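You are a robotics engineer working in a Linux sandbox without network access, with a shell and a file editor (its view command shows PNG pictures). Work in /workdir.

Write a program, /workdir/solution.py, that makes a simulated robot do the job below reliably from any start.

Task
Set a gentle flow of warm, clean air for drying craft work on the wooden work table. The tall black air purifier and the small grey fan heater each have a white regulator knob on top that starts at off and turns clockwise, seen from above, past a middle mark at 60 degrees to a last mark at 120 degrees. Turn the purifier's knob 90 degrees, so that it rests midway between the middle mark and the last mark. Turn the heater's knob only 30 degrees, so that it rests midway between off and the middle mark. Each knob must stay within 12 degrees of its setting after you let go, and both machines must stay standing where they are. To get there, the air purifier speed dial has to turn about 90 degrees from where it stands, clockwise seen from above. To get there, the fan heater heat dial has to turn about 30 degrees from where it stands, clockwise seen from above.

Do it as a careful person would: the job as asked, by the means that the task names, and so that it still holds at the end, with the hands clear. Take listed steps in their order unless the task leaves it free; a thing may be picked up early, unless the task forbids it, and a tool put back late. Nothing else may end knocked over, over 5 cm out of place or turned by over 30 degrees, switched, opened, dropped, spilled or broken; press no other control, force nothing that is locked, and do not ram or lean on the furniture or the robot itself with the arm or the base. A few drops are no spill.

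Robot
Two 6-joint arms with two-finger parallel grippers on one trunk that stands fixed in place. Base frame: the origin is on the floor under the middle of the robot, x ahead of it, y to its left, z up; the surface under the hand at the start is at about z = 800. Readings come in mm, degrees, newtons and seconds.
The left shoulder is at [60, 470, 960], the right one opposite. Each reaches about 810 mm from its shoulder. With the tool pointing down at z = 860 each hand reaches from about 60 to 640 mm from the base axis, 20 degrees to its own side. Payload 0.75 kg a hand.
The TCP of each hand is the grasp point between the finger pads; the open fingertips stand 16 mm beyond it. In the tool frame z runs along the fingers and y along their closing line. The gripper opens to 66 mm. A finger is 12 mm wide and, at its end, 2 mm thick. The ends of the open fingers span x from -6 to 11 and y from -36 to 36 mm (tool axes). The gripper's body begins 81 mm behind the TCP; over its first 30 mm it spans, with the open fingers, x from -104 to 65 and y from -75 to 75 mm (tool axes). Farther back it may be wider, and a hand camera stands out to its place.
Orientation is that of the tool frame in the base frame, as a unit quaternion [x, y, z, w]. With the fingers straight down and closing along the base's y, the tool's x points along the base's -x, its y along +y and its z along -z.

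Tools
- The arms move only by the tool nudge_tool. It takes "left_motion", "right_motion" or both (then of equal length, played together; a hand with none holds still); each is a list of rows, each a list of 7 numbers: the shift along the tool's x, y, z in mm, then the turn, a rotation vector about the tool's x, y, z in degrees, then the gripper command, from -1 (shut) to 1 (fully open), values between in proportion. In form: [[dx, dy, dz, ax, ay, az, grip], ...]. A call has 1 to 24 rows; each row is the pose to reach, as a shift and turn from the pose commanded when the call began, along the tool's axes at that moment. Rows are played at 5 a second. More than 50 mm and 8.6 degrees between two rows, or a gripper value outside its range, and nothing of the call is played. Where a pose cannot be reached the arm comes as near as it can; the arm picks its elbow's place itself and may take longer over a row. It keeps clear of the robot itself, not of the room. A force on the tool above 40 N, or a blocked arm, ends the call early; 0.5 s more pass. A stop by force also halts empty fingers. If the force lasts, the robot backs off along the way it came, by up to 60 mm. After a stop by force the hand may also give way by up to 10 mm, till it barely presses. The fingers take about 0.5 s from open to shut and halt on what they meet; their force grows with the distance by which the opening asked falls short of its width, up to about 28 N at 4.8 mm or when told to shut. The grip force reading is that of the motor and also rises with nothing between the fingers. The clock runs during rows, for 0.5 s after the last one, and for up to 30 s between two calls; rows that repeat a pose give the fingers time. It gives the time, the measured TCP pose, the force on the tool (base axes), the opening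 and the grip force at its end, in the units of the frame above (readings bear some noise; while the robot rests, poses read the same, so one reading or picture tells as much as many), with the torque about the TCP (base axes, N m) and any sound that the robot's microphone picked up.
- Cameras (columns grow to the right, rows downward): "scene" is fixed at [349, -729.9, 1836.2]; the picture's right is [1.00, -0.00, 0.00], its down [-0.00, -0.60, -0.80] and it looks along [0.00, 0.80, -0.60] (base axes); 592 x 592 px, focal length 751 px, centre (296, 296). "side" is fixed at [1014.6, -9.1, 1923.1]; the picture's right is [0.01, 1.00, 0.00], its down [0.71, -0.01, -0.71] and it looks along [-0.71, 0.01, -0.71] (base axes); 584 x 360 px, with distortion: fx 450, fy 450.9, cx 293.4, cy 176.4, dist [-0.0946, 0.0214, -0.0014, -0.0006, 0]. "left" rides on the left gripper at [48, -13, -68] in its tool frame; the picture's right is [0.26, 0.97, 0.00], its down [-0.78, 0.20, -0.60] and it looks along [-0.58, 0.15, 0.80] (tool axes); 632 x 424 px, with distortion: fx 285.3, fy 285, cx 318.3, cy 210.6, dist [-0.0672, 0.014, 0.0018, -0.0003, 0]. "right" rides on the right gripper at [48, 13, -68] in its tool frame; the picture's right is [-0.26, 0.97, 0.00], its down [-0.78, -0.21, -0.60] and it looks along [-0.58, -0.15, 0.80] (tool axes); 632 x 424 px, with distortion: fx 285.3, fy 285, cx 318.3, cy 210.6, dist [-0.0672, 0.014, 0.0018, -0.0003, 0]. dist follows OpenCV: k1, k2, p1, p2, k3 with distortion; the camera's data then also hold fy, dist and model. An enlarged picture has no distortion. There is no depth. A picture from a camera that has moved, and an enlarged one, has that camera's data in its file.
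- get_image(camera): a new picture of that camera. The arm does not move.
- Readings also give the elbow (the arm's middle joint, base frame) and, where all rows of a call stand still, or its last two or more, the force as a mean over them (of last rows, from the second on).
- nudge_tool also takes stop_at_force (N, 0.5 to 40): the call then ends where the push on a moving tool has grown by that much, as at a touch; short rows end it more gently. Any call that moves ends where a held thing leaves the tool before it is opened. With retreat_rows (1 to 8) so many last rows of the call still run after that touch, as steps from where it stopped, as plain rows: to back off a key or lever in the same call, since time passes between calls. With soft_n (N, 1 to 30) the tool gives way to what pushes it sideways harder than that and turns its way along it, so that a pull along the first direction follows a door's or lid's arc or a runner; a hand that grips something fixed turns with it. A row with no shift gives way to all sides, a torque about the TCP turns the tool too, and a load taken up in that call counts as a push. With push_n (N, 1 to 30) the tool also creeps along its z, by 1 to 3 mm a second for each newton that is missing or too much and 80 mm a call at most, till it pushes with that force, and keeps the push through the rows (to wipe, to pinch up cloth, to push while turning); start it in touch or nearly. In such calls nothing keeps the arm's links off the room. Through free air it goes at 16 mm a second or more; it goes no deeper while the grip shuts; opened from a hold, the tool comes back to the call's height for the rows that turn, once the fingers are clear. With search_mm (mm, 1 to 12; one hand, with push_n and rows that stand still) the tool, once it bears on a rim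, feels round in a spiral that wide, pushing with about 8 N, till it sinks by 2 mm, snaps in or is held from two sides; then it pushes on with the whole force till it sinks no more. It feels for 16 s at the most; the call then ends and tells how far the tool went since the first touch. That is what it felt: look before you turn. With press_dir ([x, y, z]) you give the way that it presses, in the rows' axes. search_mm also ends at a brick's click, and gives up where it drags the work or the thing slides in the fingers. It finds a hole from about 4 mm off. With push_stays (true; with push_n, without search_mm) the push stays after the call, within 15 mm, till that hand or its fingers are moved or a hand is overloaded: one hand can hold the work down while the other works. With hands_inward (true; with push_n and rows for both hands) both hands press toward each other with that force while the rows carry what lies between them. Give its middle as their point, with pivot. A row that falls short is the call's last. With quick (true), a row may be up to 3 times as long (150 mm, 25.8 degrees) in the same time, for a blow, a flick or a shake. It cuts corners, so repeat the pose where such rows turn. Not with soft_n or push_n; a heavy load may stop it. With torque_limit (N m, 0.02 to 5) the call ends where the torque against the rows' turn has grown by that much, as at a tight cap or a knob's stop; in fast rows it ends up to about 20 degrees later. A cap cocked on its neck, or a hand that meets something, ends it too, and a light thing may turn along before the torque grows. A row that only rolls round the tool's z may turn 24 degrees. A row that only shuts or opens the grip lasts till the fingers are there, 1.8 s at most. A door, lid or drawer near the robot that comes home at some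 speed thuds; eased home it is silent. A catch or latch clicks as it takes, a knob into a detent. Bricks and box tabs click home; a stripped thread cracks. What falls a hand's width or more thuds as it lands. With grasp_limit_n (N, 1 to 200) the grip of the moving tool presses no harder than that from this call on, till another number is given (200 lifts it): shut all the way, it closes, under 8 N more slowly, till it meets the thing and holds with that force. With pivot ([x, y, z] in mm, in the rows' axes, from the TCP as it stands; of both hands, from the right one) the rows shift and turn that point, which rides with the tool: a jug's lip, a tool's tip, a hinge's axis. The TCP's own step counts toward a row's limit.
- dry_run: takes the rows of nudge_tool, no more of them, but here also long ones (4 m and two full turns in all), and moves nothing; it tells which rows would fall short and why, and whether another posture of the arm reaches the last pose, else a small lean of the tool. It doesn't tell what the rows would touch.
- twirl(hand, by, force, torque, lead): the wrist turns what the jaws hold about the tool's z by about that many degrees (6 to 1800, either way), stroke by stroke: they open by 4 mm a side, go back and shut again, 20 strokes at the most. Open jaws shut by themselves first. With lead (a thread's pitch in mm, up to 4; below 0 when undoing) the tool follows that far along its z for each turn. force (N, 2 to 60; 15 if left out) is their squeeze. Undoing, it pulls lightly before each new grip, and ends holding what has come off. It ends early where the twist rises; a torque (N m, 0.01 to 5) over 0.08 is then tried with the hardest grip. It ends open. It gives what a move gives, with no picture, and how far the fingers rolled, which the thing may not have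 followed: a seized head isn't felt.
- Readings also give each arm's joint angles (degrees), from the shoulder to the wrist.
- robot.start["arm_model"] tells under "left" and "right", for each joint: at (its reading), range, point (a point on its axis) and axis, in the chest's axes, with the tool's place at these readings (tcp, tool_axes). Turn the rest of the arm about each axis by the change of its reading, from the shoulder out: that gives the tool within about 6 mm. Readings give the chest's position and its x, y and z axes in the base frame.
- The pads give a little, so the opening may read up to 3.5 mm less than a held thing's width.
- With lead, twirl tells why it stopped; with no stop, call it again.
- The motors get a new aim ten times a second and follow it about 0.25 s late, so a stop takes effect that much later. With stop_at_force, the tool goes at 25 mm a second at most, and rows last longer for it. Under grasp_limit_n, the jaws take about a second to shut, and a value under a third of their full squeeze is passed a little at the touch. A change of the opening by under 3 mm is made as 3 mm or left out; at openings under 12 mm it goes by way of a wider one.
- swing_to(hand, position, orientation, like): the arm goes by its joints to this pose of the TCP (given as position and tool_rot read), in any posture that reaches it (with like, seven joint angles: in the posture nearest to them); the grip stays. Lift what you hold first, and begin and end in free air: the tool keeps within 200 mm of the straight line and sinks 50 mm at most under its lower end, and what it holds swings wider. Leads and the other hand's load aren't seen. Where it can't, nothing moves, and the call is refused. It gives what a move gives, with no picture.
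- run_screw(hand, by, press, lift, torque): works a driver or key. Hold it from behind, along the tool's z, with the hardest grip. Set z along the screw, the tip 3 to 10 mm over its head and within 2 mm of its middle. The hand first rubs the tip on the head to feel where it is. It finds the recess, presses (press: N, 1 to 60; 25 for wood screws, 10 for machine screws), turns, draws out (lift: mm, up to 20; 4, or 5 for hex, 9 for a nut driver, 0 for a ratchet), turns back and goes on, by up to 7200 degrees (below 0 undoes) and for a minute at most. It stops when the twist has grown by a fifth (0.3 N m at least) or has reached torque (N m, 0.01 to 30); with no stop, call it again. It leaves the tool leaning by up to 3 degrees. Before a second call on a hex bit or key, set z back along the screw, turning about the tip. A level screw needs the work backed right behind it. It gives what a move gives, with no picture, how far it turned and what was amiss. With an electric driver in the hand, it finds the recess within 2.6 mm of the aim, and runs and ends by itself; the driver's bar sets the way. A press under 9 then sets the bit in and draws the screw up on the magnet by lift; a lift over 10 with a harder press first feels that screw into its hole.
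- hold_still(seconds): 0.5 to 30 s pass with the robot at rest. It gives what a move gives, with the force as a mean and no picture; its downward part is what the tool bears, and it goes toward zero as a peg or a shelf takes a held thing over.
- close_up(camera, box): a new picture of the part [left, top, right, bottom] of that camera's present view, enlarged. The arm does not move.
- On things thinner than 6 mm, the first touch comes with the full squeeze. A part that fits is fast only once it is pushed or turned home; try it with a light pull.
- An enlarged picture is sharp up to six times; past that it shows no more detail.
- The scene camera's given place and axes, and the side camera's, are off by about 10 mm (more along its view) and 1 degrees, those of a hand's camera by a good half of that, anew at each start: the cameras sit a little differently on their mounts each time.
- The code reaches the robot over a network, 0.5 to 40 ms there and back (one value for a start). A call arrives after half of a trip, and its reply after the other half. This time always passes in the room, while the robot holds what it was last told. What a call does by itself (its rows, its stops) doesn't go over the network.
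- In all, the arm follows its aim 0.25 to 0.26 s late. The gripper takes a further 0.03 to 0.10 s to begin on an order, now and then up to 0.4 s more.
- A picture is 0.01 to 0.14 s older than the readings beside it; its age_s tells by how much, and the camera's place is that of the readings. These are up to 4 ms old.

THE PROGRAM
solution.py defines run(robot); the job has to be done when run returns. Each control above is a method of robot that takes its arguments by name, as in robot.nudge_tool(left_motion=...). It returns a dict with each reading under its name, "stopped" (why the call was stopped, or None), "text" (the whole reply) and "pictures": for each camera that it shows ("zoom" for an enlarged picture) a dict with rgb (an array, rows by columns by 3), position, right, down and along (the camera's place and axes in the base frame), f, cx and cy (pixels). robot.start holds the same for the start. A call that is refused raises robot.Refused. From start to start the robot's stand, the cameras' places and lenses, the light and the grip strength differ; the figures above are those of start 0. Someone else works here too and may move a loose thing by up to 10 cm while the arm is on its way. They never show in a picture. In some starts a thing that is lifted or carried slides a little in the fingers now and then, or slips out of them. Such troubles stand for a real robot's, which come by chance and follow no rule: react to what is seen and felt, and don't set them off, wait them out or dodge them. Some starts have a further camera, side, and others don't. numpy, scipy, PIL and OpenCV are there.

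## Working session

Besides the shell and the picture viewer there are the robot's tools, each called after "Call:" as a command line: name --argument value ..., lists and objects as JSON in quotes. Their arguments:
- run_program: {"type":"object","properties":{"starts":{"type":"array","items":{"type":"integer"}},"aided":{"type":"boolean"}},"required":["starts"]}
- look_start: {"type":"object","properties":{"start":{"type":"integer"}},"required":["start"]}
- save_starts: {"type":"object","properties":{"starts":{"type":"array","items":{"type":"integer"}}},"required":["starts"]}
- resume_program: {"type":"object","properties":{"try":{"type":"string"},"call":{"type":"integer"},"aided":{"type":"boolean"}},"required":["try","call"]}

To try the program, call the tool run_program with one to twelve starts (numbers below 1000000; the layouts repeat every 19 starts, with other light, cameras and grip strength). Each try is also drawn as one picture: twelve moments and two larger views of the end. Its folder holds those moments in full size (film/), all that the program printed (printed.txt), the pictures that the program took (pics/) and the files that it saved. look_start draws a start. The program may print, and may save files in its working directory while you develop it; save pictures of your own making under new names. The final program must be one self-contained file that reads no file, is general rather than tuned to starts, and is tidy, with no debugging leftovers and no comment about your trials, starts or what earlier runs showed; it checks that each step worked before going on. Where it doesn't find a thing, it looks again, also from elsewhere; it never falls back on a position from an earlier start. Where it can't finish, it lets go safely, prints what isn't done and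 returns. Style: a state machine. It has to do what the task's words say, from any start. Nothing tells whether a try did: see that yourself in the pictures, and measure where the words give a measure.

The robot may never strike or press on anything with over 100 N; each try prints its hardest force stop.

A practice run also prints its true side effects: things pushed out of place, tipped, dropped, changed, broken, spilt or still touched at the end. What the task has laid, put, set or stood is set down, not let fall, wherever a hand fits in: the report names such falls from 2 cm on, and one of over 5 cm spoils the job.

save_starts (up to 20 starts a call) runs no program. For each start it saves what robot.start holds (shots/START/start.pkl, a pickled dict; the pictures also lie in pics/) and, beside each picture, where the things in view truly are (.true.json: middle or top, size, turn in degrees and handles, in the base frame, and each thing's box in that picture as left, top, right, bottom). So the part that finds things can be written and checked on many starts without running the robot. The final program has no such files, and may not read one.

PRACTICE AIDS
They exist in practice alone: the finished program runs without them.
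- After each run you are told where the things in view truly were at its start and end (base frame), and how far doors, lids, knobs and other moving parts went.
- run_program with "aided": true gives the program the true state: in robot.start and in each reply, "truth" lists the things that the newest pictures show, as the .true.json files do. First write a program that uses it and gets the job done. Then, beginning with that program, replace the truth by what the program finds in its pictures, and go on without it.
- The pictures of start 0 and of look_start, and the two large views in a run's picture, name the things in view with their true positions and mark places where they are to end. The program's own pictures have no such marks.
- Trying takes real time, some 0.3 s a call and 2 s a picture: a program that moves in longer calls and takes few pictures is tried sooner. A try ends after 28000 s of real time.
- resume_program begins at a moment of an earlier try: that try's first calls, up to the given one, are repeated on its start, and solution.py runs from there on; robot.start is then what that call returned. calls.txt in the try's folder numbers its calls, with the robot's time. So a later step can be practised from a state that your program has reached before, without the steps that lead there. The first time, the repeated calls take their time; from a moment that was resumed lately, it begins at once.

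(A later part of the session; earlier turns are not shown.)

```bash
cd /workdir && cat src/30_job.py
```

```text
TABLE_HEIGHT = 800.0
GRIP_HEIGHT = 14.5  # of the pads' middle over the housing: their lower half holds the knob's base
GRIP_FORCE = 18.0
LEANS, STRETCHES = (50, 58, 63, 68), (545, 584, 584, 597)  # how far the arm may stretch at each lean of the hand
PAUSES = np.arange(0.0, 121.0, 20.0)  # where to regrip: on a mark, or well beyond the pull of its detent
TOLERANCE = 5.0
COUNT_WEIGHT = 0.6  # of the count of the hand's strokes, against a camera's reading
ROUNDS = 6  # times that the hand may set to work on one knob
SETBACKS = 7  # times that the work on one knob may be broken off and begun again


def agreed(votes):
    """Of (value, weight) pairs, those that agree best: their mean, and their weight together."""
    values, weights = np.transpose(list(votes))
    close = np.abs(values[:, None] - values) < 8
    best = close[np.argmax(close @ weights)]
    return np.average(values[best], weights=weights[best]), weights[best].sum()


class Machine:
    """A machine with a knob on top, and what is known of that knob."""

    def __init__(self, name, height, housing_cue, setting):
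        self.name, self.top, self.housing_cue, self.setting = name, TABLE_HEIGHT + height, housing_cue, setting
        self.foot = None  # where the knob's axis meets the housing
        self.off_angle = None  # the bar's angle at off
        self.off_foot = None  # where the knob stood when that angle was taken
        self.turned = 0.0
        self.count(0.0)
        self.rounds = self.setbacks = 0
        self.trouble = "it did not come to rest there"

    def count(self, degrees):
        """Notes a turn by the hand, which voids the cameras' readings so far."""
        self.turned += degrees
        self.votes = {"count": (self.turned, COUNT_WEIGHT)}
        self.confirmed = False

    def take_zero(self, sightings):
        """Ties the bar's present angle to the count, for the machine as it now stands."""
        if not sightings:
            raise Setback("no camera saw the knob's bar clearly")
        best = max(sightings.values(), key=lambda knob: knob.weight)
        angle, _ = agreed((fold(knob.angle, best.angle), knob.weight) for knob in sightings.values())
        self.off_angle, self.off_foot = angle + self.turned, self.foot
        self.count(0.0)

    def read(self, sightings):
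        """Weighs the newest reading from each viewpoint against the others and the count."""
        for viewpoint, knob in sightings.items():
            self.votes[viewpoint] = (fold(self.off_angle - knob.angle, 60), knob.weight)
        self.turned, weight = agreed(self.votes.values())
        self.confirmed = weight > COUNT_WEIGHT
        log("measured", self.name, {k: (round(float(v), 1), round(float(w), 2)) for k, (v, w) in self.votes.items()}, self.turned, self.confirmed, true(self))  #DBG

    def at_setting(self):
        return abs(self.turned - self.setting) <= TOLERANCE

    def done(self):
        return self.confirmed and self.at_setting()

    def tries_left(self):
        return self.rounds < ROUNDS and self.setbacks <= SETBACKS


class Eyes:
    """The cameras: the fixed ones, and one on each hand."""

    def __init__(self, robot, arms):
        self.robot, self.arms = robot, arms
        self.fixed = {name: View(picture) for name, picture in robot.start["pictures"].items() if name not in arms}
        self.finger_fits = {side: (np.zeros(3), 0.0) for side in arms}

    def calibrate(self, side):
        """Finds a hand camera's true place from where it sees the open fingers, unless that is well known."""
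        if self.finger_fits[side][1] < 0.55:
            arm, view = self.arms[side], View(self.robot.get_image(camera=side)["pictures"][side])
            self.finger_fits[side] = max(self.finger_fits[side], fit_fingers(view, arm.width, arm.pose),
                                         key=lambda fit: fit[1])
            log("fingers", side, *self.finger_fits[side])  #DBG

    def shift(self, camera):
        return -self.arms[camera].pose.axes @ self.finger_fits[camera][0] if camera in self.arms else 0.0

    def view(self, camera):
        return View(self.robot.get_image(camera=camera)["pictures"][camera], self.shift(camera))

    def inspect(self, camera, view, guess, sideways, depth, rise=np.inf, tilt=np.zeros(3)):
        """The knob that a close-up of this view shows clearly near `guess`, or None."""
        if not view.shows(guess + 12 * UP):
            return None
        reply = self.robot.close_up(camera=camera, box=view.box(guess + 12 * UP, sideways + 28))
        knob = fit_knob(View(reply["pictures"]["zoom"], self.shift(camera)), guess, tilt, sideways, depth, rise)
        record(self, camera, reply, guess, sideways, depth, tilt, rise, knob)  #DBG
        return knob if knob.found else None

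    def search(self, camera, machine):
        """Where this camera finds the machine's knob, or None. The knob's size tells its height, and so its machine."""
        view = self.view(camera)
        for spot in knob_candidates(view, machine.top, machine.housing_cue, 6):
            knob = self.inspect(camera, view, spot, 32, 0.3 * np.linalg.norm(spot - view.eye))
            if knob and abs(knob.foot[2] - machine.top) < 80:
                # A fixed camera errs most along its view, a hand's camera in its tilt.
                slide = knob.foot - view.eye if camera in self.fixed else UP
                return knob.foot + slide * (machine.top - knob.foot[2]) / slide[2]
        return None

    def fixed_sightings(self, foot):
        """The knob as each fixed camera sees it that has a clear view of its bar."""
        knobs = {name: self.inspect(name, view, foot, 35, 0) for name, view in self.fixed.items()}
        return {name: knob for name, knob in knobs.items() if knob and knob.readable}


class Job:
    """The state machine. Each state is a method that does its step, checks it and returns the next state."""

    def __init__(self, robot):
        self.failures = (Setback, robot.Refused)
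        self.arms = {side: Arm(robot, side) for side in ("left", "right")}
        self.eyes = Eyes(robot, self.arms)
        self.machines = [Machine("air purifier", 393.0, black_housing, 90.0),
                         Machine("fan heater", 223.0, black_handle, 30.0)]
        self.waiting = list(self.machines)
        self.machine = self.arm = None
        self.tilt = np.zeros(3)  # of the knob as the hand's camera sees it, and so the error in the hand's reading
        self.swing = 0.0  # how far to the side the hand stands to look at the knob

    def run(self):
        state = self.next_knob
        while state:
            try:
                log("==", state.__name__)  #DBG
                state = state()
            except self.failures as failure:
                log("SETBACK", failure)  #DBG
                self.machine.trouble = str(failure)
                self.machine.setbacks += 1
                state = self.recover

    # The states

    def next_knob(self):
        """Takes up the next machine."""
        if not self.waiting:
            return self.review
        self.machine = self.waiting.pop(0)
        return self.find

    def find(self):
        """Looks for the knob with the fixed cameras. After three setbacks the hands' cameras get a turn."""
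        if self.machine.setbacks != 3:
            for camera in self.eyes.fixed:
                foot = self.eyes.search(camera, self.machine)
                if foot is not None:
                    self.machine.foot = foot
                    return self.approach
        return self.survey

    def survey(self):
        """Looks for the knob with the hands' cameras, from high over both machines."""
        idle_first = sorted(self.arms.values(), key=lambda arm: arm is self.arm)
        for inward in (40, 15, 60):
            for arm in idle_first:
                self.raise_hand(arm)
                facing = -(inward + 2 * self.machine.setbacks) * np.sign(arm.shoulder[1])
                arm.travel(Pose.at(arm.shoulder + 270 * heading(facing) + 340 * UP, facing, 35))
                foot = self.eyes.search(arm.side, self.machine)
                arm.retire()
                if foot is not None:
                    self.machine.foot = foot
                    return self.approach
        raise Setback("no camera found the knob")

    def approach(self):
        """Brings the nearer hand to where it sees the knob; after each setback it looks from another side."""
        self.arm = min(self.arms.values(), key=lambda arm: np.linalg.norm(self.machine.foot - arm.shoulder))
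        self.swing = (0, -12, 12, -24)[self.machine.setbacks % 4] * np.sign(self.arm.shoulder[1])
        self.tilt = np.zeros(3)
        self.raise_hand(self.arm)
        self.stand_off()
        return self.measure

    def measure(self):
        """Sees where the knob is and how far it is turned."""
        machine, guess = self.machine, self.machine.foot
        self.eyes.calibrate(self.arm.side)
        knob = self.sight(45)
        if np.linalg.norm(machine.foot - guess) > 20:
            self.stand_off()
            knob = self.sight(15)
        sightings = self.eyes.fixed_sightings(machine.foot)
        if knob.readable:
            sightings[self.arm.side, self.swing] = knob
        if machine.rounds == 0 or np.linalg.norm(machine.foot - machine.off_foot) > 40:
            machine.take_zero(sightings)
        machine.read(sightings)
        return self.straddle if machine.tries_left() and not machine.at_setting() else self.park

    def straddle(self):
        """Sets the open fingers down on both sides of the knob's base."""
        arm = self.arm
        arm.at_knob = True
        arm.travel(self.grip_pose(back=32, up=22), 10)
        self.sight(12)
        lag = arm.pose.point - arm.aim.point
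        grip = self.grip_pose()
        arm.travel(Pose(grip.position - lag, grip.axes), 5)
        arm.tip_back(0.7)  # leaves the shoulder at rest in the middle of its friction
        status(self, "in")  #DBG
        self.machine.rounds += 1
        return self.stroke

    def stroke(self):
        """Winds the hand back, takes the knob, turns it to the next pause and lets go."""
        arm, machine = self.arm, self.machine
        way = np.sign(machine.setting - machine.turned)
        ahead = PAUSES[((PAUSES - machine.turned) * way > 6) & ((machine.setting - PAUSES) * way > 0)]
        goal = min([*ahead, machine.setting], key=lambda angle: abs(angle - machine.turned))
        sweep = goal - machine.turned
        grip = self.grip_pose()
        for near_enough in (2.0, 2.0, 2.5, 3.0, 3.5, 4.0):
            arm.swivel(grip.point, grip.facing + sweep / 2)
            status(self, "wind")  #DBG
            if np.linalg.norm(arm.pose.point - grip.point) < near_enough:
                break
        else:
            raise Setback("the fingers did not get to the knob")
        machine.count(0.0)
        arm.set_opening(0.0, grasp_limit_n=GRIP_FORCE)
        status(self, "shut")  #DBG
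        self.check_hold()
        facing = arm.pose.facing
        try:
            arm.swivel(arm.pose.point, facing - sweep)
        finally:
            machine.count(facing - arm.pose.facing)
        status(self, "turn")  #DBG
        self.check_hold()
        arm.let_go()
        return self.withdraw if goal == machine.setting else self.stroke

    def withdraw(self):
        """Lifts the open fingers off the knob and draws back to look at it."""
        self.arm.lift_off()
        status(self, "lifted")  #DBG
        self.stand_off()
        return self.measure

    def park(self):
        """Brings the hand back to where it began."""
        self.arm.retire()
        return self.next_knob

    def recover(self):
        """Lets go, gets the hands clear and begins with the knob again while tries remain."""
        for arm in self.arms.values():
            for _ in range(4):
                try:
                    arm.retire()
                    break
                except self.failures:
                    continue
        return self.find if self.machine.tries_left() else self.next_knob

    def review(self):
        """Reads both knobs once more with the hands away."""
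        for machine in self.machines:
            if machine.off_angle is not None and machine.setbacks <= SETBACKS:
                self.machine = machine
                machine.read(self.eyes.fixed_sightings(machine.foot))
                if machine.tries_left() and not machine.done():
                    raise Setback("the cameras did not see it at its setting")
        return self.report

    def report(self):
        """Tells the outcome."""
        for machine in self.machines:
            if machine.done():
                print(f"The {machine.name}'s knob rests at {machine.turned:.0f} degrees.")
            else:
                print(f"Not done: the {machine.name}'s knob should rest at {machine.setting:.0f} degrees and is at",
                      f"about {machine.turned:.0f}; {machine.trouble}.")
        for arm in self.arms.values():
            if arm.aim is not arm.home:
                print(f"Not done: the {arm.side} hand is not back where it began.")
        return None

    # Steps that several states share

    def raise_hand(self, arm):
        self.eyes.calibrate(arm.side)
        arm.opening = LOOSE_OPENING
        arm.travel(arm.ready, 30)
        self.eyes.calibrate(arm.side)

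    def grip_pose(self, back=0.0, up=0.0, most_lean=LEANS[-1], swing=0.0):
        """The pose that holds the knob, or one drawn back and up from it. It leans enough to keep the elbow bent."""
        point = self.machine.foot + GRIP_HEIGHT * UP
        facing = azimuth(point - self.arm.shoulder)
        for lean in range(30, most_lean + 1):
            if self.arm.chain.stretch(Pose.at(point, facing, lean)) < np.interp(lean, LEANS, STRETCHES):
                break
        return Pose.at(point - back * heading(facing + swing) + up * UP, facing + swing, lean)

    def stand_off(self):
        """Goes to the pose for looking at the knob. It comes from behind, as the arm sags when it draws back."""
        for back, up in ((155, 90), (120, 72)):
            self.arm.travel(self.grip_pose(back, up, 55, self.swing))
        status(self, "off")  #DBG

    def sight(self, within):
        """Finds the knob with the hand's camera and notes its place as the arm's readings have it."""
        side, pads = self.arm.side, self.arm.pose.point
        guess = pads + turn(self.tilt) @ (self.machine.foot - pads)
        knob = self.eyes.inspect(side, self.eyes.view(side), guess, within, within, 35, self.tilt)
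        if not knob or np.linalg.norm(knob.foot - guess) > 1.8 * within:
            raise Setback("the hand's camera did not see the knob")
        self.tilt = knob.tilt
        self.machine.foot = pads + (knob.foot - pads) @ turn(knob.tilt)
        return knob

    def check_hold(self):
        if abs(self.arm.width - 2 * RIM_RADIUS) > 5:
            raise Setback("the fingers did not hold the knob's base")


def run(robot):
    Job(robot).run()
    finish()  #DBG
```

```bash
cd /workdir && cat src/10_vision.py; ls runs/016_start32 runs/016_start32/film
```

```text
UP = np.array([0.0, 0.0, 1.0])

# The knob (mm): a slightly tapered round base that carries a straight bar.
FOOT_RADIUS, RIM_RADIUS, BASE_HEIGHT = 19.1, 17.8, 15.1
BAR_HALF_LENGTH, BAR_HALF_WIDTH, KNOB_HEIGHT = 18.2, 4.15, 25.9
FILLET = 1.5

# A finger's end (tool axes, mm): its middle, its half width, and the runs of its two outline edges.
TIP = np.array([2.5, 0.0, 16.0])
TIP_HALF_WIDTH = 5.15
OUTER_EDGE, INNER_EDGE = np.array([0.25, 0.36, -1.0]), np.array([-0.29, 0.07, -1.0])


def unit(v):
    return v / np.linalg.norm(v, axis=-1, keepdims=True)


def turn(rotvec):
    """Rotation matrix of a rotation vector in degrees."""
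    return Rotation.from_rotvec(rotvec, degrees=True).as_matrix()


def heading(degrees):
    """Level unit vector(s) at this angle from the base's x."""
    a = np.radians(degrees)
    return np.stack([np.cos(a), np.sin(a), np.zeros_like(a)], -1)


def azimuth(v):
    return np.degrees(np.arctan2(v[..., 1], v[..., 0]))


def fold(degrees, near=0.0):
    """A bar looks the same after half a turn: the equal angle that is closest to `near`."""
    return near + (degrees - near + 90.0) % 180.0 - 90.0


def grid(*axes):
    return np.stack(np.meshgrid(*axes, indexing="ij"), -1).reshape(-1, len(axes))


def best_apart(places, scores, distance, count):
    """The best-scoring places that lie at least `distance` from each other."""
    chosen = []
    while len(places) and len(chosen) < count:
        chosen.append(places[np.argmax(scores)])
        far = np.linalg.norm(places - chosen[-1], axis=1) > distance
        places, scores = places[far], scores[far]
    return chosen


def sample(image, pixels):
    """Image values at pixel positions of shape (..., n, 2)."""
    flat = np.clip(pixels, -1e4, 1e4).reshape(-1, pixels.shape[-2], 2).astype(np.float32)
    parts = [cv2.remap(image, flat[i:i + 30000], None, cv2.INTER_LINEAR) for i in range(0, len(flat), 30000)]
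    return np.concatenate(parts).reshape(pixels.shape[:-1] + image.shape[2:])


class View:
    """One picture with its camera. `shift` corrects the camera's given place."""

    def __init__(self, picture, shift=0.0):
        self.rgb = np.asarray(picture["rgb"], np.float32)
        self.size = np.array(self.rgb.shape[1::-1])
        self.eye = np.array(picture["position"], float) + shift
        self.axes = np.array([picture["right"], picture["down"], picture["along"]], float)
        self.focal = np.array([picture["f"], picture.get("fy", picture["f"])], float)
        self.centre = np.array([picture["cx"], picture["cy"]], float) - 0.5
        self.dist = picture.get("dist")
        smooth = cv2.GaussianBlur(self.rgb, (0, 0), 0.8)
        self.lightness = np.log(smooth.mean(2) + 30)
        self.saturation = (smooth.max(2) - smooth.min(2)) / (smooth.max(2) + 30)
        self.fields = {}

    def project(self, points):
        local = (points - self.eye) @ self.axes.T
        xy = local[..., :2] / np.maximum(local[..., 2:], 1e-3)
        if self.dist is not None:
            k1, k2, p1, p2, k3 = self.dist
            x, y = xy[..., 0], xy[..., 1]
            r2 = np.minimum(x * x + y * y, 3.0)
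            gain = 1 + r2 * (k1 + r2 * (k2 + r2 * k3))
            xy = np.stack([x * gain + 2 * p1 * x * y + p2 * (r2 + 2 * x * x),
                           y * gain + 2 * p2 * x * y + p1 * (r2 + 2 * y * y)], -1)
        return xy * self.focal + self.centre

    def shows(self, points, margin=0.0):
        pixels = self.project(points)
        return np.all((pixels >= margin) & (pixels <= self.size - 1 - margin), -1)

    def light(self, points):
        return sample(self.lightness, self.project(points))

    def colour(self, points):
        return sample(self.saturation, self.project(points))

    def scale(self, point):
        """Pixels per millimetre at this point."""
        return self.focal[0] / max((point - self.eye) @ self.axes[2], 1.0)

    def box(self, point, radius):
        """A box of the picture's own shape round this point, at least `radius` mm to each side."""
        half = np.minimum(self.size * max(radius * self.scale(point) / self.size.min(), 1 / 12), self.size / 2)
        middle = np.clip(self.project(point), half, self.size - half)
        return [int(round(v)) for v in (*(middle - half), *(middle + half))]

    def normals(self, points, tangents):
        along = unit(self.project(points + 0.1 * tangents) - self.project(points))
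        return np.stack([-along[..., 1], along[..., 0]], -1)

    def edge_field(self, blur):
        """Edge directions as doubled-angle vectors whose length levels off for strong edges."""
        if blur not in self.fields:
            smooth = cv2.GaussianBlur(self.rgb, (0, 0), 1.2)
            gx, gy = cv2.Sobel(smooth, -1, 1, 0), cv2.Sobel(smooth, -1, 0, 1)
            energy = (gx * gx + gy * gy).sum(2)
            floor = 12 * np.percentile(energy, 30) + 100
            field = np.dstack([(gx * gx - gy * gy).sum(2), 2 * (gx * gy).sum(2)])
            field /= (energy + cv2.GaussianBlur(energy, (0, 0), 4) + floor)[..., None]
            self.fields[blur] = cv2.GaussianBlur(field, (0, 0), blur) * np.float32(np.hypot(1, blur / 2))
        return self.fields[blur]

    def edge_match(self, pixels, normals, blur):
        """How much there is an edge with these normals at these pixels: 0 for none, about 0.6 for a clear one."""
        field = sample(self.edge_field(blur), pixels)
        nx, ny = normals[..., 0], normals[..., 1]
        return field[..., 0] * (nx * nx - ny * ny) + field[..., 1] * 2 * nx * ny


def snap(view, outline, start, spread, reaches):
    """Pulls a model's outline onto the picture's edges, looking for them within each of `reaches` pixels in turn.

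    outline(state) gives a function from a nearby state to the outline's points, and their tangents and weights.
    Returns the state and, for each point, how well it ends on an edge.
    """
    state = start.copy()
    for reach in reaches:
        place, tangents, weights = outline(state)
        pixels, normals = view.project(place(state)), view.normals(place(state), tangents)
        offsets = np.arange(-reach, reach + 0.1, 0.25)
        match = view.edge_match(pixels[:, None] + offsets[:, None] * normals[:, None], normals[:, None], 1.0)
        gaps = offsets[np.argmax(match * np.exp(-0.25 * (offsets / reach) ** 2), 1)]
        weights = weights * np.clip(match.max(1) - 0.1, 0, 0.4) * (np.abs(gaps) < reach)
        slopes = np.stack([((view.project(place(state + d)) - pixels) * normals).sum(1) * 10
                           for d in 0.1 * np.eye(len(state))], 1)
        step = np.zeros(len(state))
        for _ in range(4):
            trust = weights / (1 + ((gaps - slopes @ step) / (0.4 * reach)) ** 2)
            step = np.linalg.solve(slopes.T @ (trust[:, None] * slopes) + np.diag(spread ** -2.0),
                                   slopes.T @ (trust * gaps) + (start - state) / spread ** 2)
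        state = state + step
    place, tangents, _ = outline(state)
    return state, view.edge_match(view.project(place(state)), view.normals(place(state), tangents), 1.0)


def knob_edges(eye):
    """The knob's edges seen from `eye`, in its own axes (bar along x): points, tangents, weights, which are the bar's."""
    angles = np.arange(0.0, 360.0, 6.0)
    radial, round_ = heading(angles), heading(angles + 90)
    taper = (FOOT_RADIUS - RIM_RADIUS) / BASE_HEIGHT
    wall = unit(radial + taper * UP)
    # Each edge: the core line of its rounding, tangent, the normals of its two faces, rounding, is of the bar.
    edges = [(radial * FOOT_RADIUS, round_, wall, -UP, 0.0, 0.0),
             (radial * (RIM_RADIUS - FILLET) + UP * (BASE_HEIGHT - FILLET), round_, wall, UP, FILLET, 0.0)]
    half = np.array([BAR_HALF_LENGTH, BAR_HALF_WIDTH, (KNOB_HEIGHT - BASE_HEIGHT) / 2])
    middle, axes = UP * (KNOB_HEIGHT + BASE_HEIGHT) / 2, np.eye(3)
    for axis, count in enumerate((14, 3, 5)):
        run = np.outer((2 * np.arange(count) + 1) / count - 1, axes[axis])
        for a, b in grid((-1, 1), (-1, 1)):
            first, second = a * axes[axis - 1], b * axes[axis - 2]
            edges.append((middle + (run + first + second) * (half - FILLET), axes[axis], first, second, FILLET, 1.0))
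    core, tangents, first, second, rounding, bar = (
        np.concatenate([np.broadcast_to(edge[k], edge[0].shape) for edge in edges]) for k in range(6))
    bar = bar[:, 0] > 0
    sight = eye - core
    faces_seen = ((first * sight).sum(1) > 0).astype(int) + ((second * sight).sum(1) > 0)
    grazing = unit(np.cross(tangents, sight))
    grazing *= np.sign((grazing * (first + second)).sum(1))[:, None]
    points = core + rounding * np.where(faces_seen[:, None] == 1, grazing, unit(first + second))
    planes = (np.array([middle - half, middle + half])[:, None] - points) / (eye - points + 1e-9)
    behind_bar = np.maximum(planes.min(0).max(1), 0) < planes.max(0).min(1)
    seen = (faces_seen > 0) & (bar | ~behind_bar)
    points, tangents, bar = [points[seen]], [tangents[seen]], [bar[seen]]
    weights = [np.where(faces_seen[seen] == 1, 1.0, 0.5)]
    cosine = (FOOT_RADIUS - taper * eye[2]) / np.hypot(eye[0], eye[1])
    if abs(cosine) < 1:
        z = np.linspace(1.0, BASE_HEIGHT - 2.5, 7)[:, None]
        for side in (-1, 1):
            out = heading(azimuth(eye) + side * np.degrees(np.arccos(cosine)))
            points.append((FOOT_RADIUS - taper * z) * out + z * UP)
            tangents.append(np.tile(UP - taper * out, (len(z), 1)))
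            weights.append(np.ones(len(z)))
            bar.append(np.zeros(len(z), bool))
    return tuple(map(np.concatenate, (points, tangents, weights, bar)))


def knob_parts(view, state):
    """knob_edges for a state: the foot's x, y, z, the bar's angle, and the tilt about x and y."""
    axes = turn([state[4], state[5], 0]) @ turn(state[3] * UP)
    points, tangents, weights, bar = knob_edges((view.eye - state[:3]) @ axes)

    def place(near):
        spun = np.where(bar[:, None], points @ turn(near[3] * UP).T, points @ turn(state[3] * UP).T)
        return near[:3] + spun @ turn([near[4], near[5], 0]).T

    return place, tangents @ axes.T, weights, bar


class Sighting:
    """A knob as one picture shows it: `readable` if its bar is clear, `found` if at least its place is."""

    def __init__(self, view, state, match):
        self.foot, self.angle, self.tilt = state[:3], state[3], np.array([state[4], state[5], 0.0])
        _, _, weights, bar = knob_parts(view, state)
        to_eye = unit(view.eye - self.foot) @ turn(self.tilt)
        match = match * (to_eye[2] > 0.1)  # seen edge-on, the model would fit any straight lines
        base_match, bar_match = (np.average(match[part], weights=weights[part]) for part in (~bar, bar))
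        self.quality = base_match + bar_match
        self.readable = base_match > 0.30 and bar_match > 0.22
        self.found = self.readable or base_match > 0.42
        # How far the angle may be trusted: least for a bar that is seen broadside from low down.
        self.weight = min(to_eye[2] / (1 - (to_eye @ heading(self.angle)) ** 2), 1.2)
        self.state, self.base_match, self.bar_match = state, base_match, bar_match  #DBG


def fit_knob(view, guess, tilt, sideways, depth, rise):
    """The best fit of the knob near `guess`, sought so many mm across and along the line of sight, and in height."""
    sight, distance = unit(guess - view.eye), np.linalg.norm(guess - view.eye)
    across = unit(np.cross(sight, view.axes[1]))
    steps = np.arange(-sideways, sideways + 0.1, 1.0)
    layer = 0.06 * distance
    layers = np.arange(-round(depth / layer), round(depth / layer) + 1)
    cells = grid(steps, steps, 2.0 * layers)
    cell_axes = np.array([across, np.cross(sight, across), sight * layer / 2])
    cells = cells[np.abs(cells @ cell_axes[:, 2]) < rise]
    blur = float(max(2, round(0.7 * view.scale(guess))))

    def match(state, shifts, of_bar):
        place, tangents, weights, bar = knob_parts(view, state)
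        keep = bar == of_bar
        points = place(state)[keep]
        edges = view.edge_match(view.project(points + shifts[:, None]), view.normals(points, tangents[keep]), blur)
        return edges @ weights[keep] / weights[keep].sum()

    scores = match(np.r_[guess, azimuth(sight), tilt[:2]], cells @ cell_axes, False)
    spread = np.array([200.0, 200.0, 200.0, 100.0, 2.0, 2.0])
    reach = max(4.0, 1.5 * view.scale(guess))
    angles = np.arange(0.0, 180.0, 5.0)
    found = []
    for cell in best_apart(cells, scores, 4.5, 6):
        foot = guess + cell @ cell_axes
        bars = np.array([match(np.r_[foot, angle, tilt[:2]], np.zeros((1, 3)), True)[0] for angle in angles])
        peaks = np.flatnonzero((bars >= np.roll(bars, 1)) & (bars >= np.roll(bars, -1)))
        for angle in angles[peaks[np.argsort(-bars[peaks])[:2]]]:
            fit = snap(view, lambda state: knob_parts(view, state)[:3], np.r_[foot, angle, tilt[:2]], spread,
                       (reach, reach, 4, 4, 3, 2, 2))
            found.append(Sighting(view, *fit))
    return max(found, key=lambda sighting: sighting.quality)


def finger_edges(opening):
    """The outline of both finger ends in tool axes: points, tangents, and directions into the finger."""
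    points, tangents, inward = [], [], []
    for side in (-1, 1):
        mirror = np.array([1, side, 1])
        near = TIP + (TIP_HALF_WIDTH, side * (opening / 2 + 0.2), 0)
        far = near - (2 * TIP_HALF_WIDTH, 0, 0)
        outer, inner = OUTER_EDGE * mirror, INNER_EDGE * mirror
        for a, b in ((near + outer, near + 18 * outer), (0.9 * near + 0.1 * far, 0.1 * near + 0.9 * far),
                     (far + inner, far + 18 * inner)):
            points.append(np.linspace(a, b, 10))
            tangents.append(np.tile(unit(b - a), (10, 1)))
            inward.append(unit((near + far) / 2 + 8 * (outer + inner) - points[-1]))
    return tuple(map(np.concatenate, (points, tangents, inward)))


def fit_fingers(view, opening, tool):
    """Where the open fingers are seen, as an offset in tool axes from where they are read, and how well they match."""
    points, tangents, inward = (part @ tool.axes.T for part in finger_edges(opening))
    points += tool.position
    normals = view.normals(points, tangents)
    normals *= np.sign((normals * (view.project(points + inward) - view.project(points))).sum(1))[:, None]
    steps = np.arange(-20.0, 20.1, 1.0)
    shifts = grid(steps, steps, np.arange(-26.0, 26.1, 2.0)) @ view.axes
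    pixels, gap = view.project(points + shifts[:, None]), view.scale(points[0])
    light = np.log(cv2.GaussianBlur(view.rgb.max(2), (0, 0), gap / 3) + 10)
    darker = sample(light, pixels - gap * normals) - sample(light, pixels + gap * normals)

    def outline(_):
        return (lambda offset: points + offset @ tool.axes.T), tangents, 1.0

    fits = [snap(view, outline, shift @ tool.axes, np.full(3, 20.0), (6, 4, 3, 2))
            for shift in best_apart(shifts, np.clip(darker, -0.5, 0.5).mean(1), 5.0, 4)]
    return max(((offset, match.mean()) for offset, match in fits), key=lambda fit: fit[1])


def black_housing(view, spots):
    """How much darker than these spots their surroundings are, from 0 to 1."""
    ring = heading(np.arange(0.0, 360.0, 30.0))
    knob = np.percentile(view.light(spots[:, None] + 10 * ring + 17 * UP), 70, axis=1)
    housing = np.concatenate([view.light(spots[:, None] + radius * ring) for radius in (50, 80)], 1)
    return np.tanh(2 * (knob - np.percentile(housing, 80, axis=1)))


def black_handle(view, spots):
    """How clearly a dark handle leads away from these spots over a lighter housing, from 0 to 1."""
    best = np.zeros(len(spots))
    for angle in np.arange(0.0, 360.0, 6.0):
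        line = spots[:, None] + np.outer(np.linspace(62, 112, 5), heading(angle)) + 23 * UP
        left, middle, right = (view.light(line + side * heading(angle + 90)) for side in (14, 0, -14))
        best = np.maximum(best, np.median(np.minimum(left, right) - middle, 1))
    return np.tanh(2 * best)


def knob_candidates(view, top, housing_cue, count):
    """Places at the height `top` that look like a white knob on a colourless housing, the likeliest first."""
    spots = grid(np.arange(200.0, 900.0, 2.5), np.arange(-650.0, 650.0, 2.5), [top])
    spots = spots[view.shows(spots + 10 * UP, 4)]
    spots = spots[view.colour(spots[:, None] + 15 * UP)[:, 0] < 0.25] if len(spots) else spots
    if not len(spots):
        return []

    def arcs(radii, heights, angles):
        """Points round each spot, at angles counted from the side that faces the camera."""
        around = heading(azimuth(view.eye - spots)[:, None] + angles)
        return np.concatenate([spots[:, None] + r * around + z * UP for r in radii for z in heights], 1)

    def outline(radius, height, angles):
        points = arcs([radius], [height], angles)
        normals = view.normals(points, unit(np.cross(UP, points - spots[:, None])))
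        return view.edge_match(view.project(points), normals, 0.7).mean(1)

    near = np.arange(-84.0, 85.0, 14.0)
    scores = outline(FOOT_RADIUS, 0, near) + 0.6 * outline(RIM_RADIUS, BASE_HEIGHT - 1, near + 180)
    keep = np.argsort(-scores)[:5000]
    spots, scores = spots[keep], scores[keep]
    knob, beside = arcs((6, 13), [17], np.arange(0.0, 360.0, 45.0)), arcs((25, 34), [0], near)
    below = arcs([40], (-20, -60, -100), near)
    white = np.percentile(view.light(knob), 70, axis=1)
    dim, usual, bright = np.percentile(view.light(beside), (15, 70, 85), axis=1)
    scores += 0.3 * np.tanh(5 * (white - usual)) - 0.5 * (bright - dim)
    scores += np.minimum(white - np.percentile(view.lightness, 75), 0) + housing_cue(view, spots)
    scores -= sum(np.percentile(view.colour(part), 75, axis=1) for part in (knob, beside, below))
    return best_apart(spots, scores, 60.0, count)
runs/016_start32:
calls.txt
film
film.png
log.txt
pics
printed.txt
records.pkl
solution.py

runs/016_start32/film:
00_0s.png
01_17s.png
02_29s.png
03_46s.png
04_65s.png
05_81s.png
06_93s.png
07_114s.png
08_136s.png
09_166s.png
10_184s.png
11_206s.png
```

```bash
cd /workdir && cat runs/016_start32/log.txt | cut -c1-260 | head -120; cat runs/016_start32/calls.txt | head -5
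```

```text
== next_knob
== find
== survey
fingers left [-2.4 -0.   5.3] 0.67
  look left s32 foot [ 377.7  236.  1223.9] off [-74.8  -4.   30.9] ang -62.9 tilt [1.7 2. ] q 0.19 0.18
  look left s32 foot [ 335.   377.2 1209.1] off [-17.5  -5.3  16.1] ang -89.4 tilt [ 3.9 -0.3] q 0.18 0.26
  look left s32 foot [ 545.2  234.1 1215.6] off [20.2 16.6 22.6] ang 5.8 tilt [ 0.9 -2.1] q 0.24 0.27
  look left s32 foot [ 415.5  128.4 1155. ] off [ 58.  -49.1 -38. ] ang -97.8 tilt [-1.9 -0.3] q 0.17 0.32
  look left s32 foot [ 442.9   79.9 1184. ] off [-54.6  27.4  -9. ] ang -94.2 tilt [-1.2 -0.2] q 0.12 0.32
  look left s32 foot [ 550.9  168.3 1195.9] off [58.4  3.3  2.9] ang 0.6 tilt [-3.6  0.3] q 0.18 0.19
fingers right [1.1 1.2 8. ] 0.74
  look right s32 foot [ 662.3  191.9 1188.2] off [14.8 16.9 -4.8] ang -0.5 tilt [-0.3  1.7] q 0.59 0.48
== approach
  off    aim [-120.     0.    86.5] at [-120.8    0.4   83.6] phi 0.2 lean 54.1 sh 12.1 el 45.6 w 56.1 F [-19.8   0.1 -16.9] count 0.0 true 0.0 
== measure
  look left s45 foot [ 651.7  201.1 1188.4] off [-10.5   9.2  -4.6] ang -1.0 tilt [0.5 1. ] q 0.50 0.41
measured air purifier {'count': (0.0, 0.6), ('left', np.float64(0.0)): (0.0, 1.2)} 0.00 True true 0.0
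== straddle
  look left s12 foot [ 653.5  203.  1189.2] off [ 1.   2.3 -0.6] ang -0.0 tilt [0.2 1.6] q 0.57 0.43
  in     aim [-2.8  3.2 20. ] at [-1.6  2.  12.6] phi -0.2 lean 61.6 sh 26.0 el 44.3 w 56.1 F [-17.6  -0.8  -8.9] count 0.0 true 0.0 
== stroke
  wind   aim [-1.2  0.8 21.8] at [-0.2  1.3 20.8] phi 10.0 lean 64.6 sh 26.0 el 44.7 w 56.1 F [ 7.8 -0.3  9.1] count 0.0 true 0.0 
  wind   aim [-0.9 -0.6 15.5] at [ 0.1  1.3 17.6] phi 10.3 lean 64.6 sh 25.8 el 45.5 w 56.1 F [21.8 -0.6 20.5] count 0.0 true 0.0 
  wind   aim [-1.  -1.8 12.5] at [-0.1  1.4 17.9] phi 10.2 lean 64.7 sh 25.7 el 45.9 w 56.1 F [23.3 -0.5 21.6] count 0.0 true -0.0 
  wind   aim [-1.  -3.3  9.1] at [-0.7  1.4 18.1] phi 10.3 lean 64.7 sh 25.4 el 46.3 w 56.1 F [1.3 1.7 5.4] count 0.0 true 0.0 
  wind   aim [-0.4 -4.7  5.5] at [-1.   0.3 17.9] phi 9.9 lean 64.7 sh 25.3 el 46.5 w 56.1 F [20.9  1.2 23.6] count 0.0 true 0.0 
  wind   aim [ 0.5 -5.   2.1] at [-1.6  0.4 19.1] phi 9.8 lean 65.1 sh 24.9 el 47.2 w 56.1 F [1.4 3.3 8.5] count 0.0 true 0.0 
SETBACK the fingers did not get to the knob
== recover
== find
== survey
  look right s32 foot [ 663.5  193.3 1187.2] off [18.5 28.3 -5.8] ang -0.1 tilt [-0.1  1.6] q 0.59 0.46
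== approach
  off    aim [-117.4   24.9   86.5] at [-118.8   26.7   83.5] phi -12.0 lean 54.6 sh 14.9 el 41.8 w 56.1 F [-20.8  -1.5 -19.3] count 0.0 true 0.0 
== measure
  look left s45 foot [ 650.2  199.3 1189.9] off [-13.3   6.   -3.1] ang -1.9 tilt [-0.1  1. ] q 0.47 0.41
measured air purifier {'count': (0.0, 0.6), ('left', np.float64(0.0)): (0.0, 1.2), ('left', np.float64(-12.0)): (0.9, 1.02)} 0.32 True true 0.0
== straddle
  look left s12 foot [ 653.2  202.6 1189.2] off [ 2.3  3.3 -1.6] ang -0.1 tilt [0.2 1.5] q 0.56 0.42
  in     aim [-0.2 -1.1 20.5] at [ 0.8 -2.  12.7] phi -0.1 lean 61.7 sh 26.8 el 43.1 w 56.1 F [-11.9  -0.8  -6.1] count 0.3 true 0.0 
== stroke
  wind   aim [-1.   0.9 22.2] at [-0.2  2.  19.4] phi 9.7 lean 63.1 sh 27.1 el 42.2 w 56.1 F [-24.1   3.3 -15.3] count 0.3 true 0.0 
  wind   aim [-0.8 -1.2 17.3] at [ 0.5 -0.3 16.7] phi 9.9 lean 63.0 sh 27.0 el 42.8 w 56.1 F [-6.3  2.3 -0.7] count 0.3 true 0.0 
  wind   aim [-1.3 -0.9 15.2] at [ 0.6 -0.3 14.6] phi 9.9 lean 62.9 sh 27.0 el 43.1 w 56.1 F [3.3 1.2 4.3] count 0.3 true 0.0 
  shut   aim [-1.3 -0.9 15.2] at [-0.3  2.4 14.2] phi 10.5 lean 62.8 sh 26.9 el 43.3 w 36.1 F [23.3  0.3 23.7] count 0.3 true 0.3 
  turn   aim [-1.4 -0.4 15.9] at [-0.2 -0.7 15.7] phi -9.2 lean 62.6 sh 27.0 el 42.7 w 36.1 F [-4.6 -2.4 -0.8] count 20.1 true 19.2 
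== stroke
  wind   aim [-1.3 -0.4 14.1] at [-0.7  0.5 14.4] phi 9.5 lean 62.7 sh 26.8 el 43.3 w 56.1 F [-4.3  2.3 -0.5] count 20.1 true 19.2 
  shut   aim [-1.3 -0.4 14.1] at [-0.5  2.  14.3] phi 9.8 lean 62.8 sh 26.8 el 43.5 w 36.3 F [12.6  0.2 16.7] count 20.1 true 19.7 
  turn   aim [-1.3 -0.1 14.7] at [-0.2 -0.6 15.6] phi -10.2 lean 63.3 sh 26.5 el 43.9 w 36.1 F [18.2  0.1 17.6] count 40.1 true 38.8 
== stroke
  wind   aim [-1.1  0.9 12.8] at [-1.2  6.3 14.7] phi 10.1 lean 63.0 sh 26.4 el 44.1 w 56.1 F [-4.3  3.2  0.8] count 40.1 true 38.9 
  wind   aim [ 0.1 -5.4 12.5] at [-1.   1.9 15.3] phi 10.3 lean 63.2 sh 26.4 el 44.2 w 56.1 F [ 5.5  4.3 11.6] count 40.1 true 38.9 
  wind   aim [ 1.  -7.3 11.8] at [ 0.2 -0.7 16.7] phi 9.8 lean 63.9 sh 26.2 el 44.8 w 56.1 F [16.6  1.  19.3] count 40.1 true 38.9 
  shut   aim [ 1.  -7.3 11.8] at [ 0.1  2.3 16.4] phi 10.3 lean 63.9 sh 26.2 el 44.8 w 35.9 F [ 7.9  1.4 11.7] count 40.1 true 39.4 
  turn   aim [ 0.9 -7.4 13.3] at [ 0.8 -1.  17.6] phi -9.8 lean 64.1 sh 26.3 el 44.4 w 35.9 F [11.6  3.9 18.1] count 60.2 true 58.7 
== stroke
  wind   aim [ 0.1 -6.6  9.5] at [-0.6 -2.6 15.4] phi 9.4 lean 63.2 sh 26.5 el 44.0 w 55.9 F [-2.3  2.7  6.4] count 60.2 true 59.6 
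  wind   aim [ 0.7 -4.   8.6] at [-0.5 -2.5 15.7] phi 9.5 lean 63.5 sh 26.2 el 44.6 w 55.9 F [13.5 -1.  19.6] count 60.2 true 59.6 
  wind   aim [ 1.2 -1.5  7.4] at [-0.4 -1.7 15.9] phi 9.8 lean 63.7 sh 26.0 el 45.1 w 55.9 F [13.7 -0.6 21.8] count 60.2 true 59.7 
  shut   aim [ 1.2 -1.5  7.4] at [-0.8  2.2 16. ] phi 10.7 lean 63.7 sh 26.0 el 45.1 w 36.1 F [-0.9  2.5 10.6] count 60.2 true 60.3 
  turn   aim [ 1.2 -0.8  8. ] at [-0.7 -0.7 16.7] phi -9.3 lean 63.4 sh 26.3 el 44.1 w 36.1 F [-8.7 -0.3  3.7] count 80.2 true 79.4 
== stroke
  wind   aim [ 1.9 -0.9  5.5] at [ 0.3  9.3 14.6] phi 4.6 lean 62.6 sh 26.2 el 44.3 w 56.1 F [ 1.8  5.3 11. ] count 80.2 true 79.4 
  wind   aim [  1.4 -10.2   5.4] at [-0.3  2.9 13.8] phi 5.4 lean 62.3 sh 26.3 el 44.2 w 56.1 F [-16.6   5.8  -4. ] count 80.2 true 79.4 
  wind   aim [  1.6 -13.1   6.2] at [ 0.8 -0.4 14.7] phi 4.9 lean 62.9 sh 26.1 el 44.6 w 56.1 F [16.8  3.8 21.2] count 80.2 true 79.4 
  shut   aim [  1.6 -13.1   6.2] at [ 0.2  1.3 14.3] phi 5.2 lean 62.8 sh 26.1 el 44.5 w 36.1 F [ 7.4  3.2 12.5] count 80.2 true 78.3 
  turn   aim [  1.6 -13.1   6.7] at [ 0.6 -0.2 14.8] phi -4.6 lean 62.9 sh 26.1 el 44.5 w 36.1 F [-0.4  3.6  9.3] count 90.0 true 87.5 
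== withdraw
  lifted aim [-26.8 -13.5  73.7] at [-14.9 -13.1  45. ] phi -5.8 lean 65.1 sh 22.8 el 45.2 w 56.1 F [ 8.9  1.3 -2.7] count 90.0 true 85.3 
  off    aim [-117.4   24.9   86.5] at [-118.8   26.9   84. ] phi -12.0 lean 54.3 sh 11.2 el 47.6 w 56.1 F [-18.4  -1.7 -15.3] count 90.0 true 85.3 
== measure
  look left s45 foot [ 648.7  199.6 1191.1] off [-3.3 -3.1  3.8] ang -86.0 tilt [-0.8 -0. ] q 0.49 0.50
measured air purifier {'count': (90.0, 0.6), ('left', np.float64(-12.0)): (85.0, 0.6)} 87.47 True true 85.3
== park
== next_knob
== find
== survey
  look right s32 foot [ 626.  -169.8 1011.8] off [ 13.5   5.2 -11.2] ang -0.9 tilt [0.8 0.6] q 0.63 0.55
== approach
  off    aim [-120.    -0.    86.5] at [-122.6   -0.2   83.1] phi 0.1 lean 44.1 sh 2.8 el 87.0 w 56.1 F [-15.7   0.7  -6.4] count 0.0 true 0.0 
== measure
  look right s45 foot [ 623.  -167.  1019.9] off [-2.9  2.8 -3.1] ang -1.5 tilt [1.1 1.3] q 0.61 0.53
measured fan heater {'count': (0.0, 0.6), ('right', np.float64(-0.0)): (0.0, 1.2)} 0.00 True true 0.0
== straddle
  look right s12 foot [ 622.  -167.  1021.8] off [-2.3  1.   0.9] ang -0.2 tilt [1.6 2.3] q 0.55 0.43
  in     aim [ 1.   1.2 26.6] at [ 0.1  0.5 14.9] phi -0.2 lean 44.2 sh 28.5 el 62.7 w 56.1 F [-18.3  -1.   -8. ] count 0.0 true 0.0 
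== stroke
  wind   aim [ 1.   0.3 26.6] at [ 1.9  1.  19.8] phi 10.0 lean 45.9 sh 28.6 el 62.6 w 56.1 F [-8.1  1.8 -2. ] count 0.0 true 0.0 
  wind   aim [-0.8 -0.7 21.3] at [ 0.3  0.4 15.3] phi 10.2 lean 45.4 sh 28.6 el 63.2 w 56.1 F [12.7  0.2  6.1] count 0.0 true 0.0 
  shut   aim [-0.8 -0.7 21.3] at [-0.1  2.6 14.8] phi 10.3 lean 45.4 sh 28.5 el 63.3 w 36.3 F [ 8.8 -0.3  5.5] count 0.0 true 0.1 
  turn   aim [-1.  -0.4 20.7] at [-0.6  1.  14.5] phi -9.8 lean 44.9 sh 28.6 el 63.1 w 36.3 F [4.9 0.4 4.7] count 20.0 true 19.2 
== stroke
  wind   aim [ 0.2 -2.7 21.2] at [ 1.1 -2.6 12. ] phi 4.5 lean 44.7 sh 28.6 el 63.4 w 56.3 F [10.8 -0.6  4.1] count 20.0 true 19.3 
  wind   aim [-0.9 -0.  23.7] at [-1.5 -1.3 11.1] phi 5.0 lean 43.8 sh 28.6 el 63.1 w 56.3 F [-17.1   0.8  -8.1] count 20.0 true 19.3 
  wind   aim [ 0.5  1.3 27.2] at [-0.9 -0.5 14.1] phi 5.3 lean 44.0 sh 28.6 el 62.7 w 56.3 F [-7.5  1.3 -2.7] count 20.0 true 19.3 
  shut   aim [ 0.5  1.3 27.2] at [ 0.3  2.  16.6] phi 5.2 lean 44.4 sh 28.6 el 62.4 w 35.6 F [3.1 0.1 2. ] count 20.0 true 19.6 
  turn   aim [ 0.4  1.6 26.8] at [ 0.2  1.5 16.6] phi -4.3 lean 44.3 sh 28.6 el 62.3 w 35.6 F [ 7.7 -0.5  3.6] count 29.5 true 29.1 
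== withdraw
  lifted aim [-12.4   1.3  93.1] at [-7.7  0.8 66.3] phi -4.6 lean 49.0 sh 24.1 el 62.3 w 55.7 F [14.6  0.4  1.2] count 29.5 true 29.3 
  off    aim [-120.    -0.    86.5] at [-123.6    0.2   81.3] phi 0.1 lean 44.2 sh 2.4 el 88.0 w 55.7 F [-14.8  -0.6  -6.5] count 29.5 true 29.3 
== measure
  look right s45 foot [ 622.6 -168.  1019.9] off [ 2.7 -2.5  0.2] ang -29.8 tilt [1.6 1.7] q 0.59 0.55
measured fan heater {'count': (29.5, 0.6), ('right', np.float64(-0.0)): (28.4, 0.63)} 28.90 True true 29.3
== park
== next_knob
== review
measured air purifier {'count': (90.0, 0.6), ('left', np.float64(-12.0)): (85.0, 0.6)} 87.47 True true 85.3
measured fan heater {'count': (29.5, 0.6), ('right', np.float64(-0.0)): (28.4, 0.63)} 28.90 True true 29.3
== report
1 0.1 s get_image
2 2.6 s nudge_tool
3 5.2 s nudge_tool
4 5.2 s get_image
5 6.2 s close_up
```

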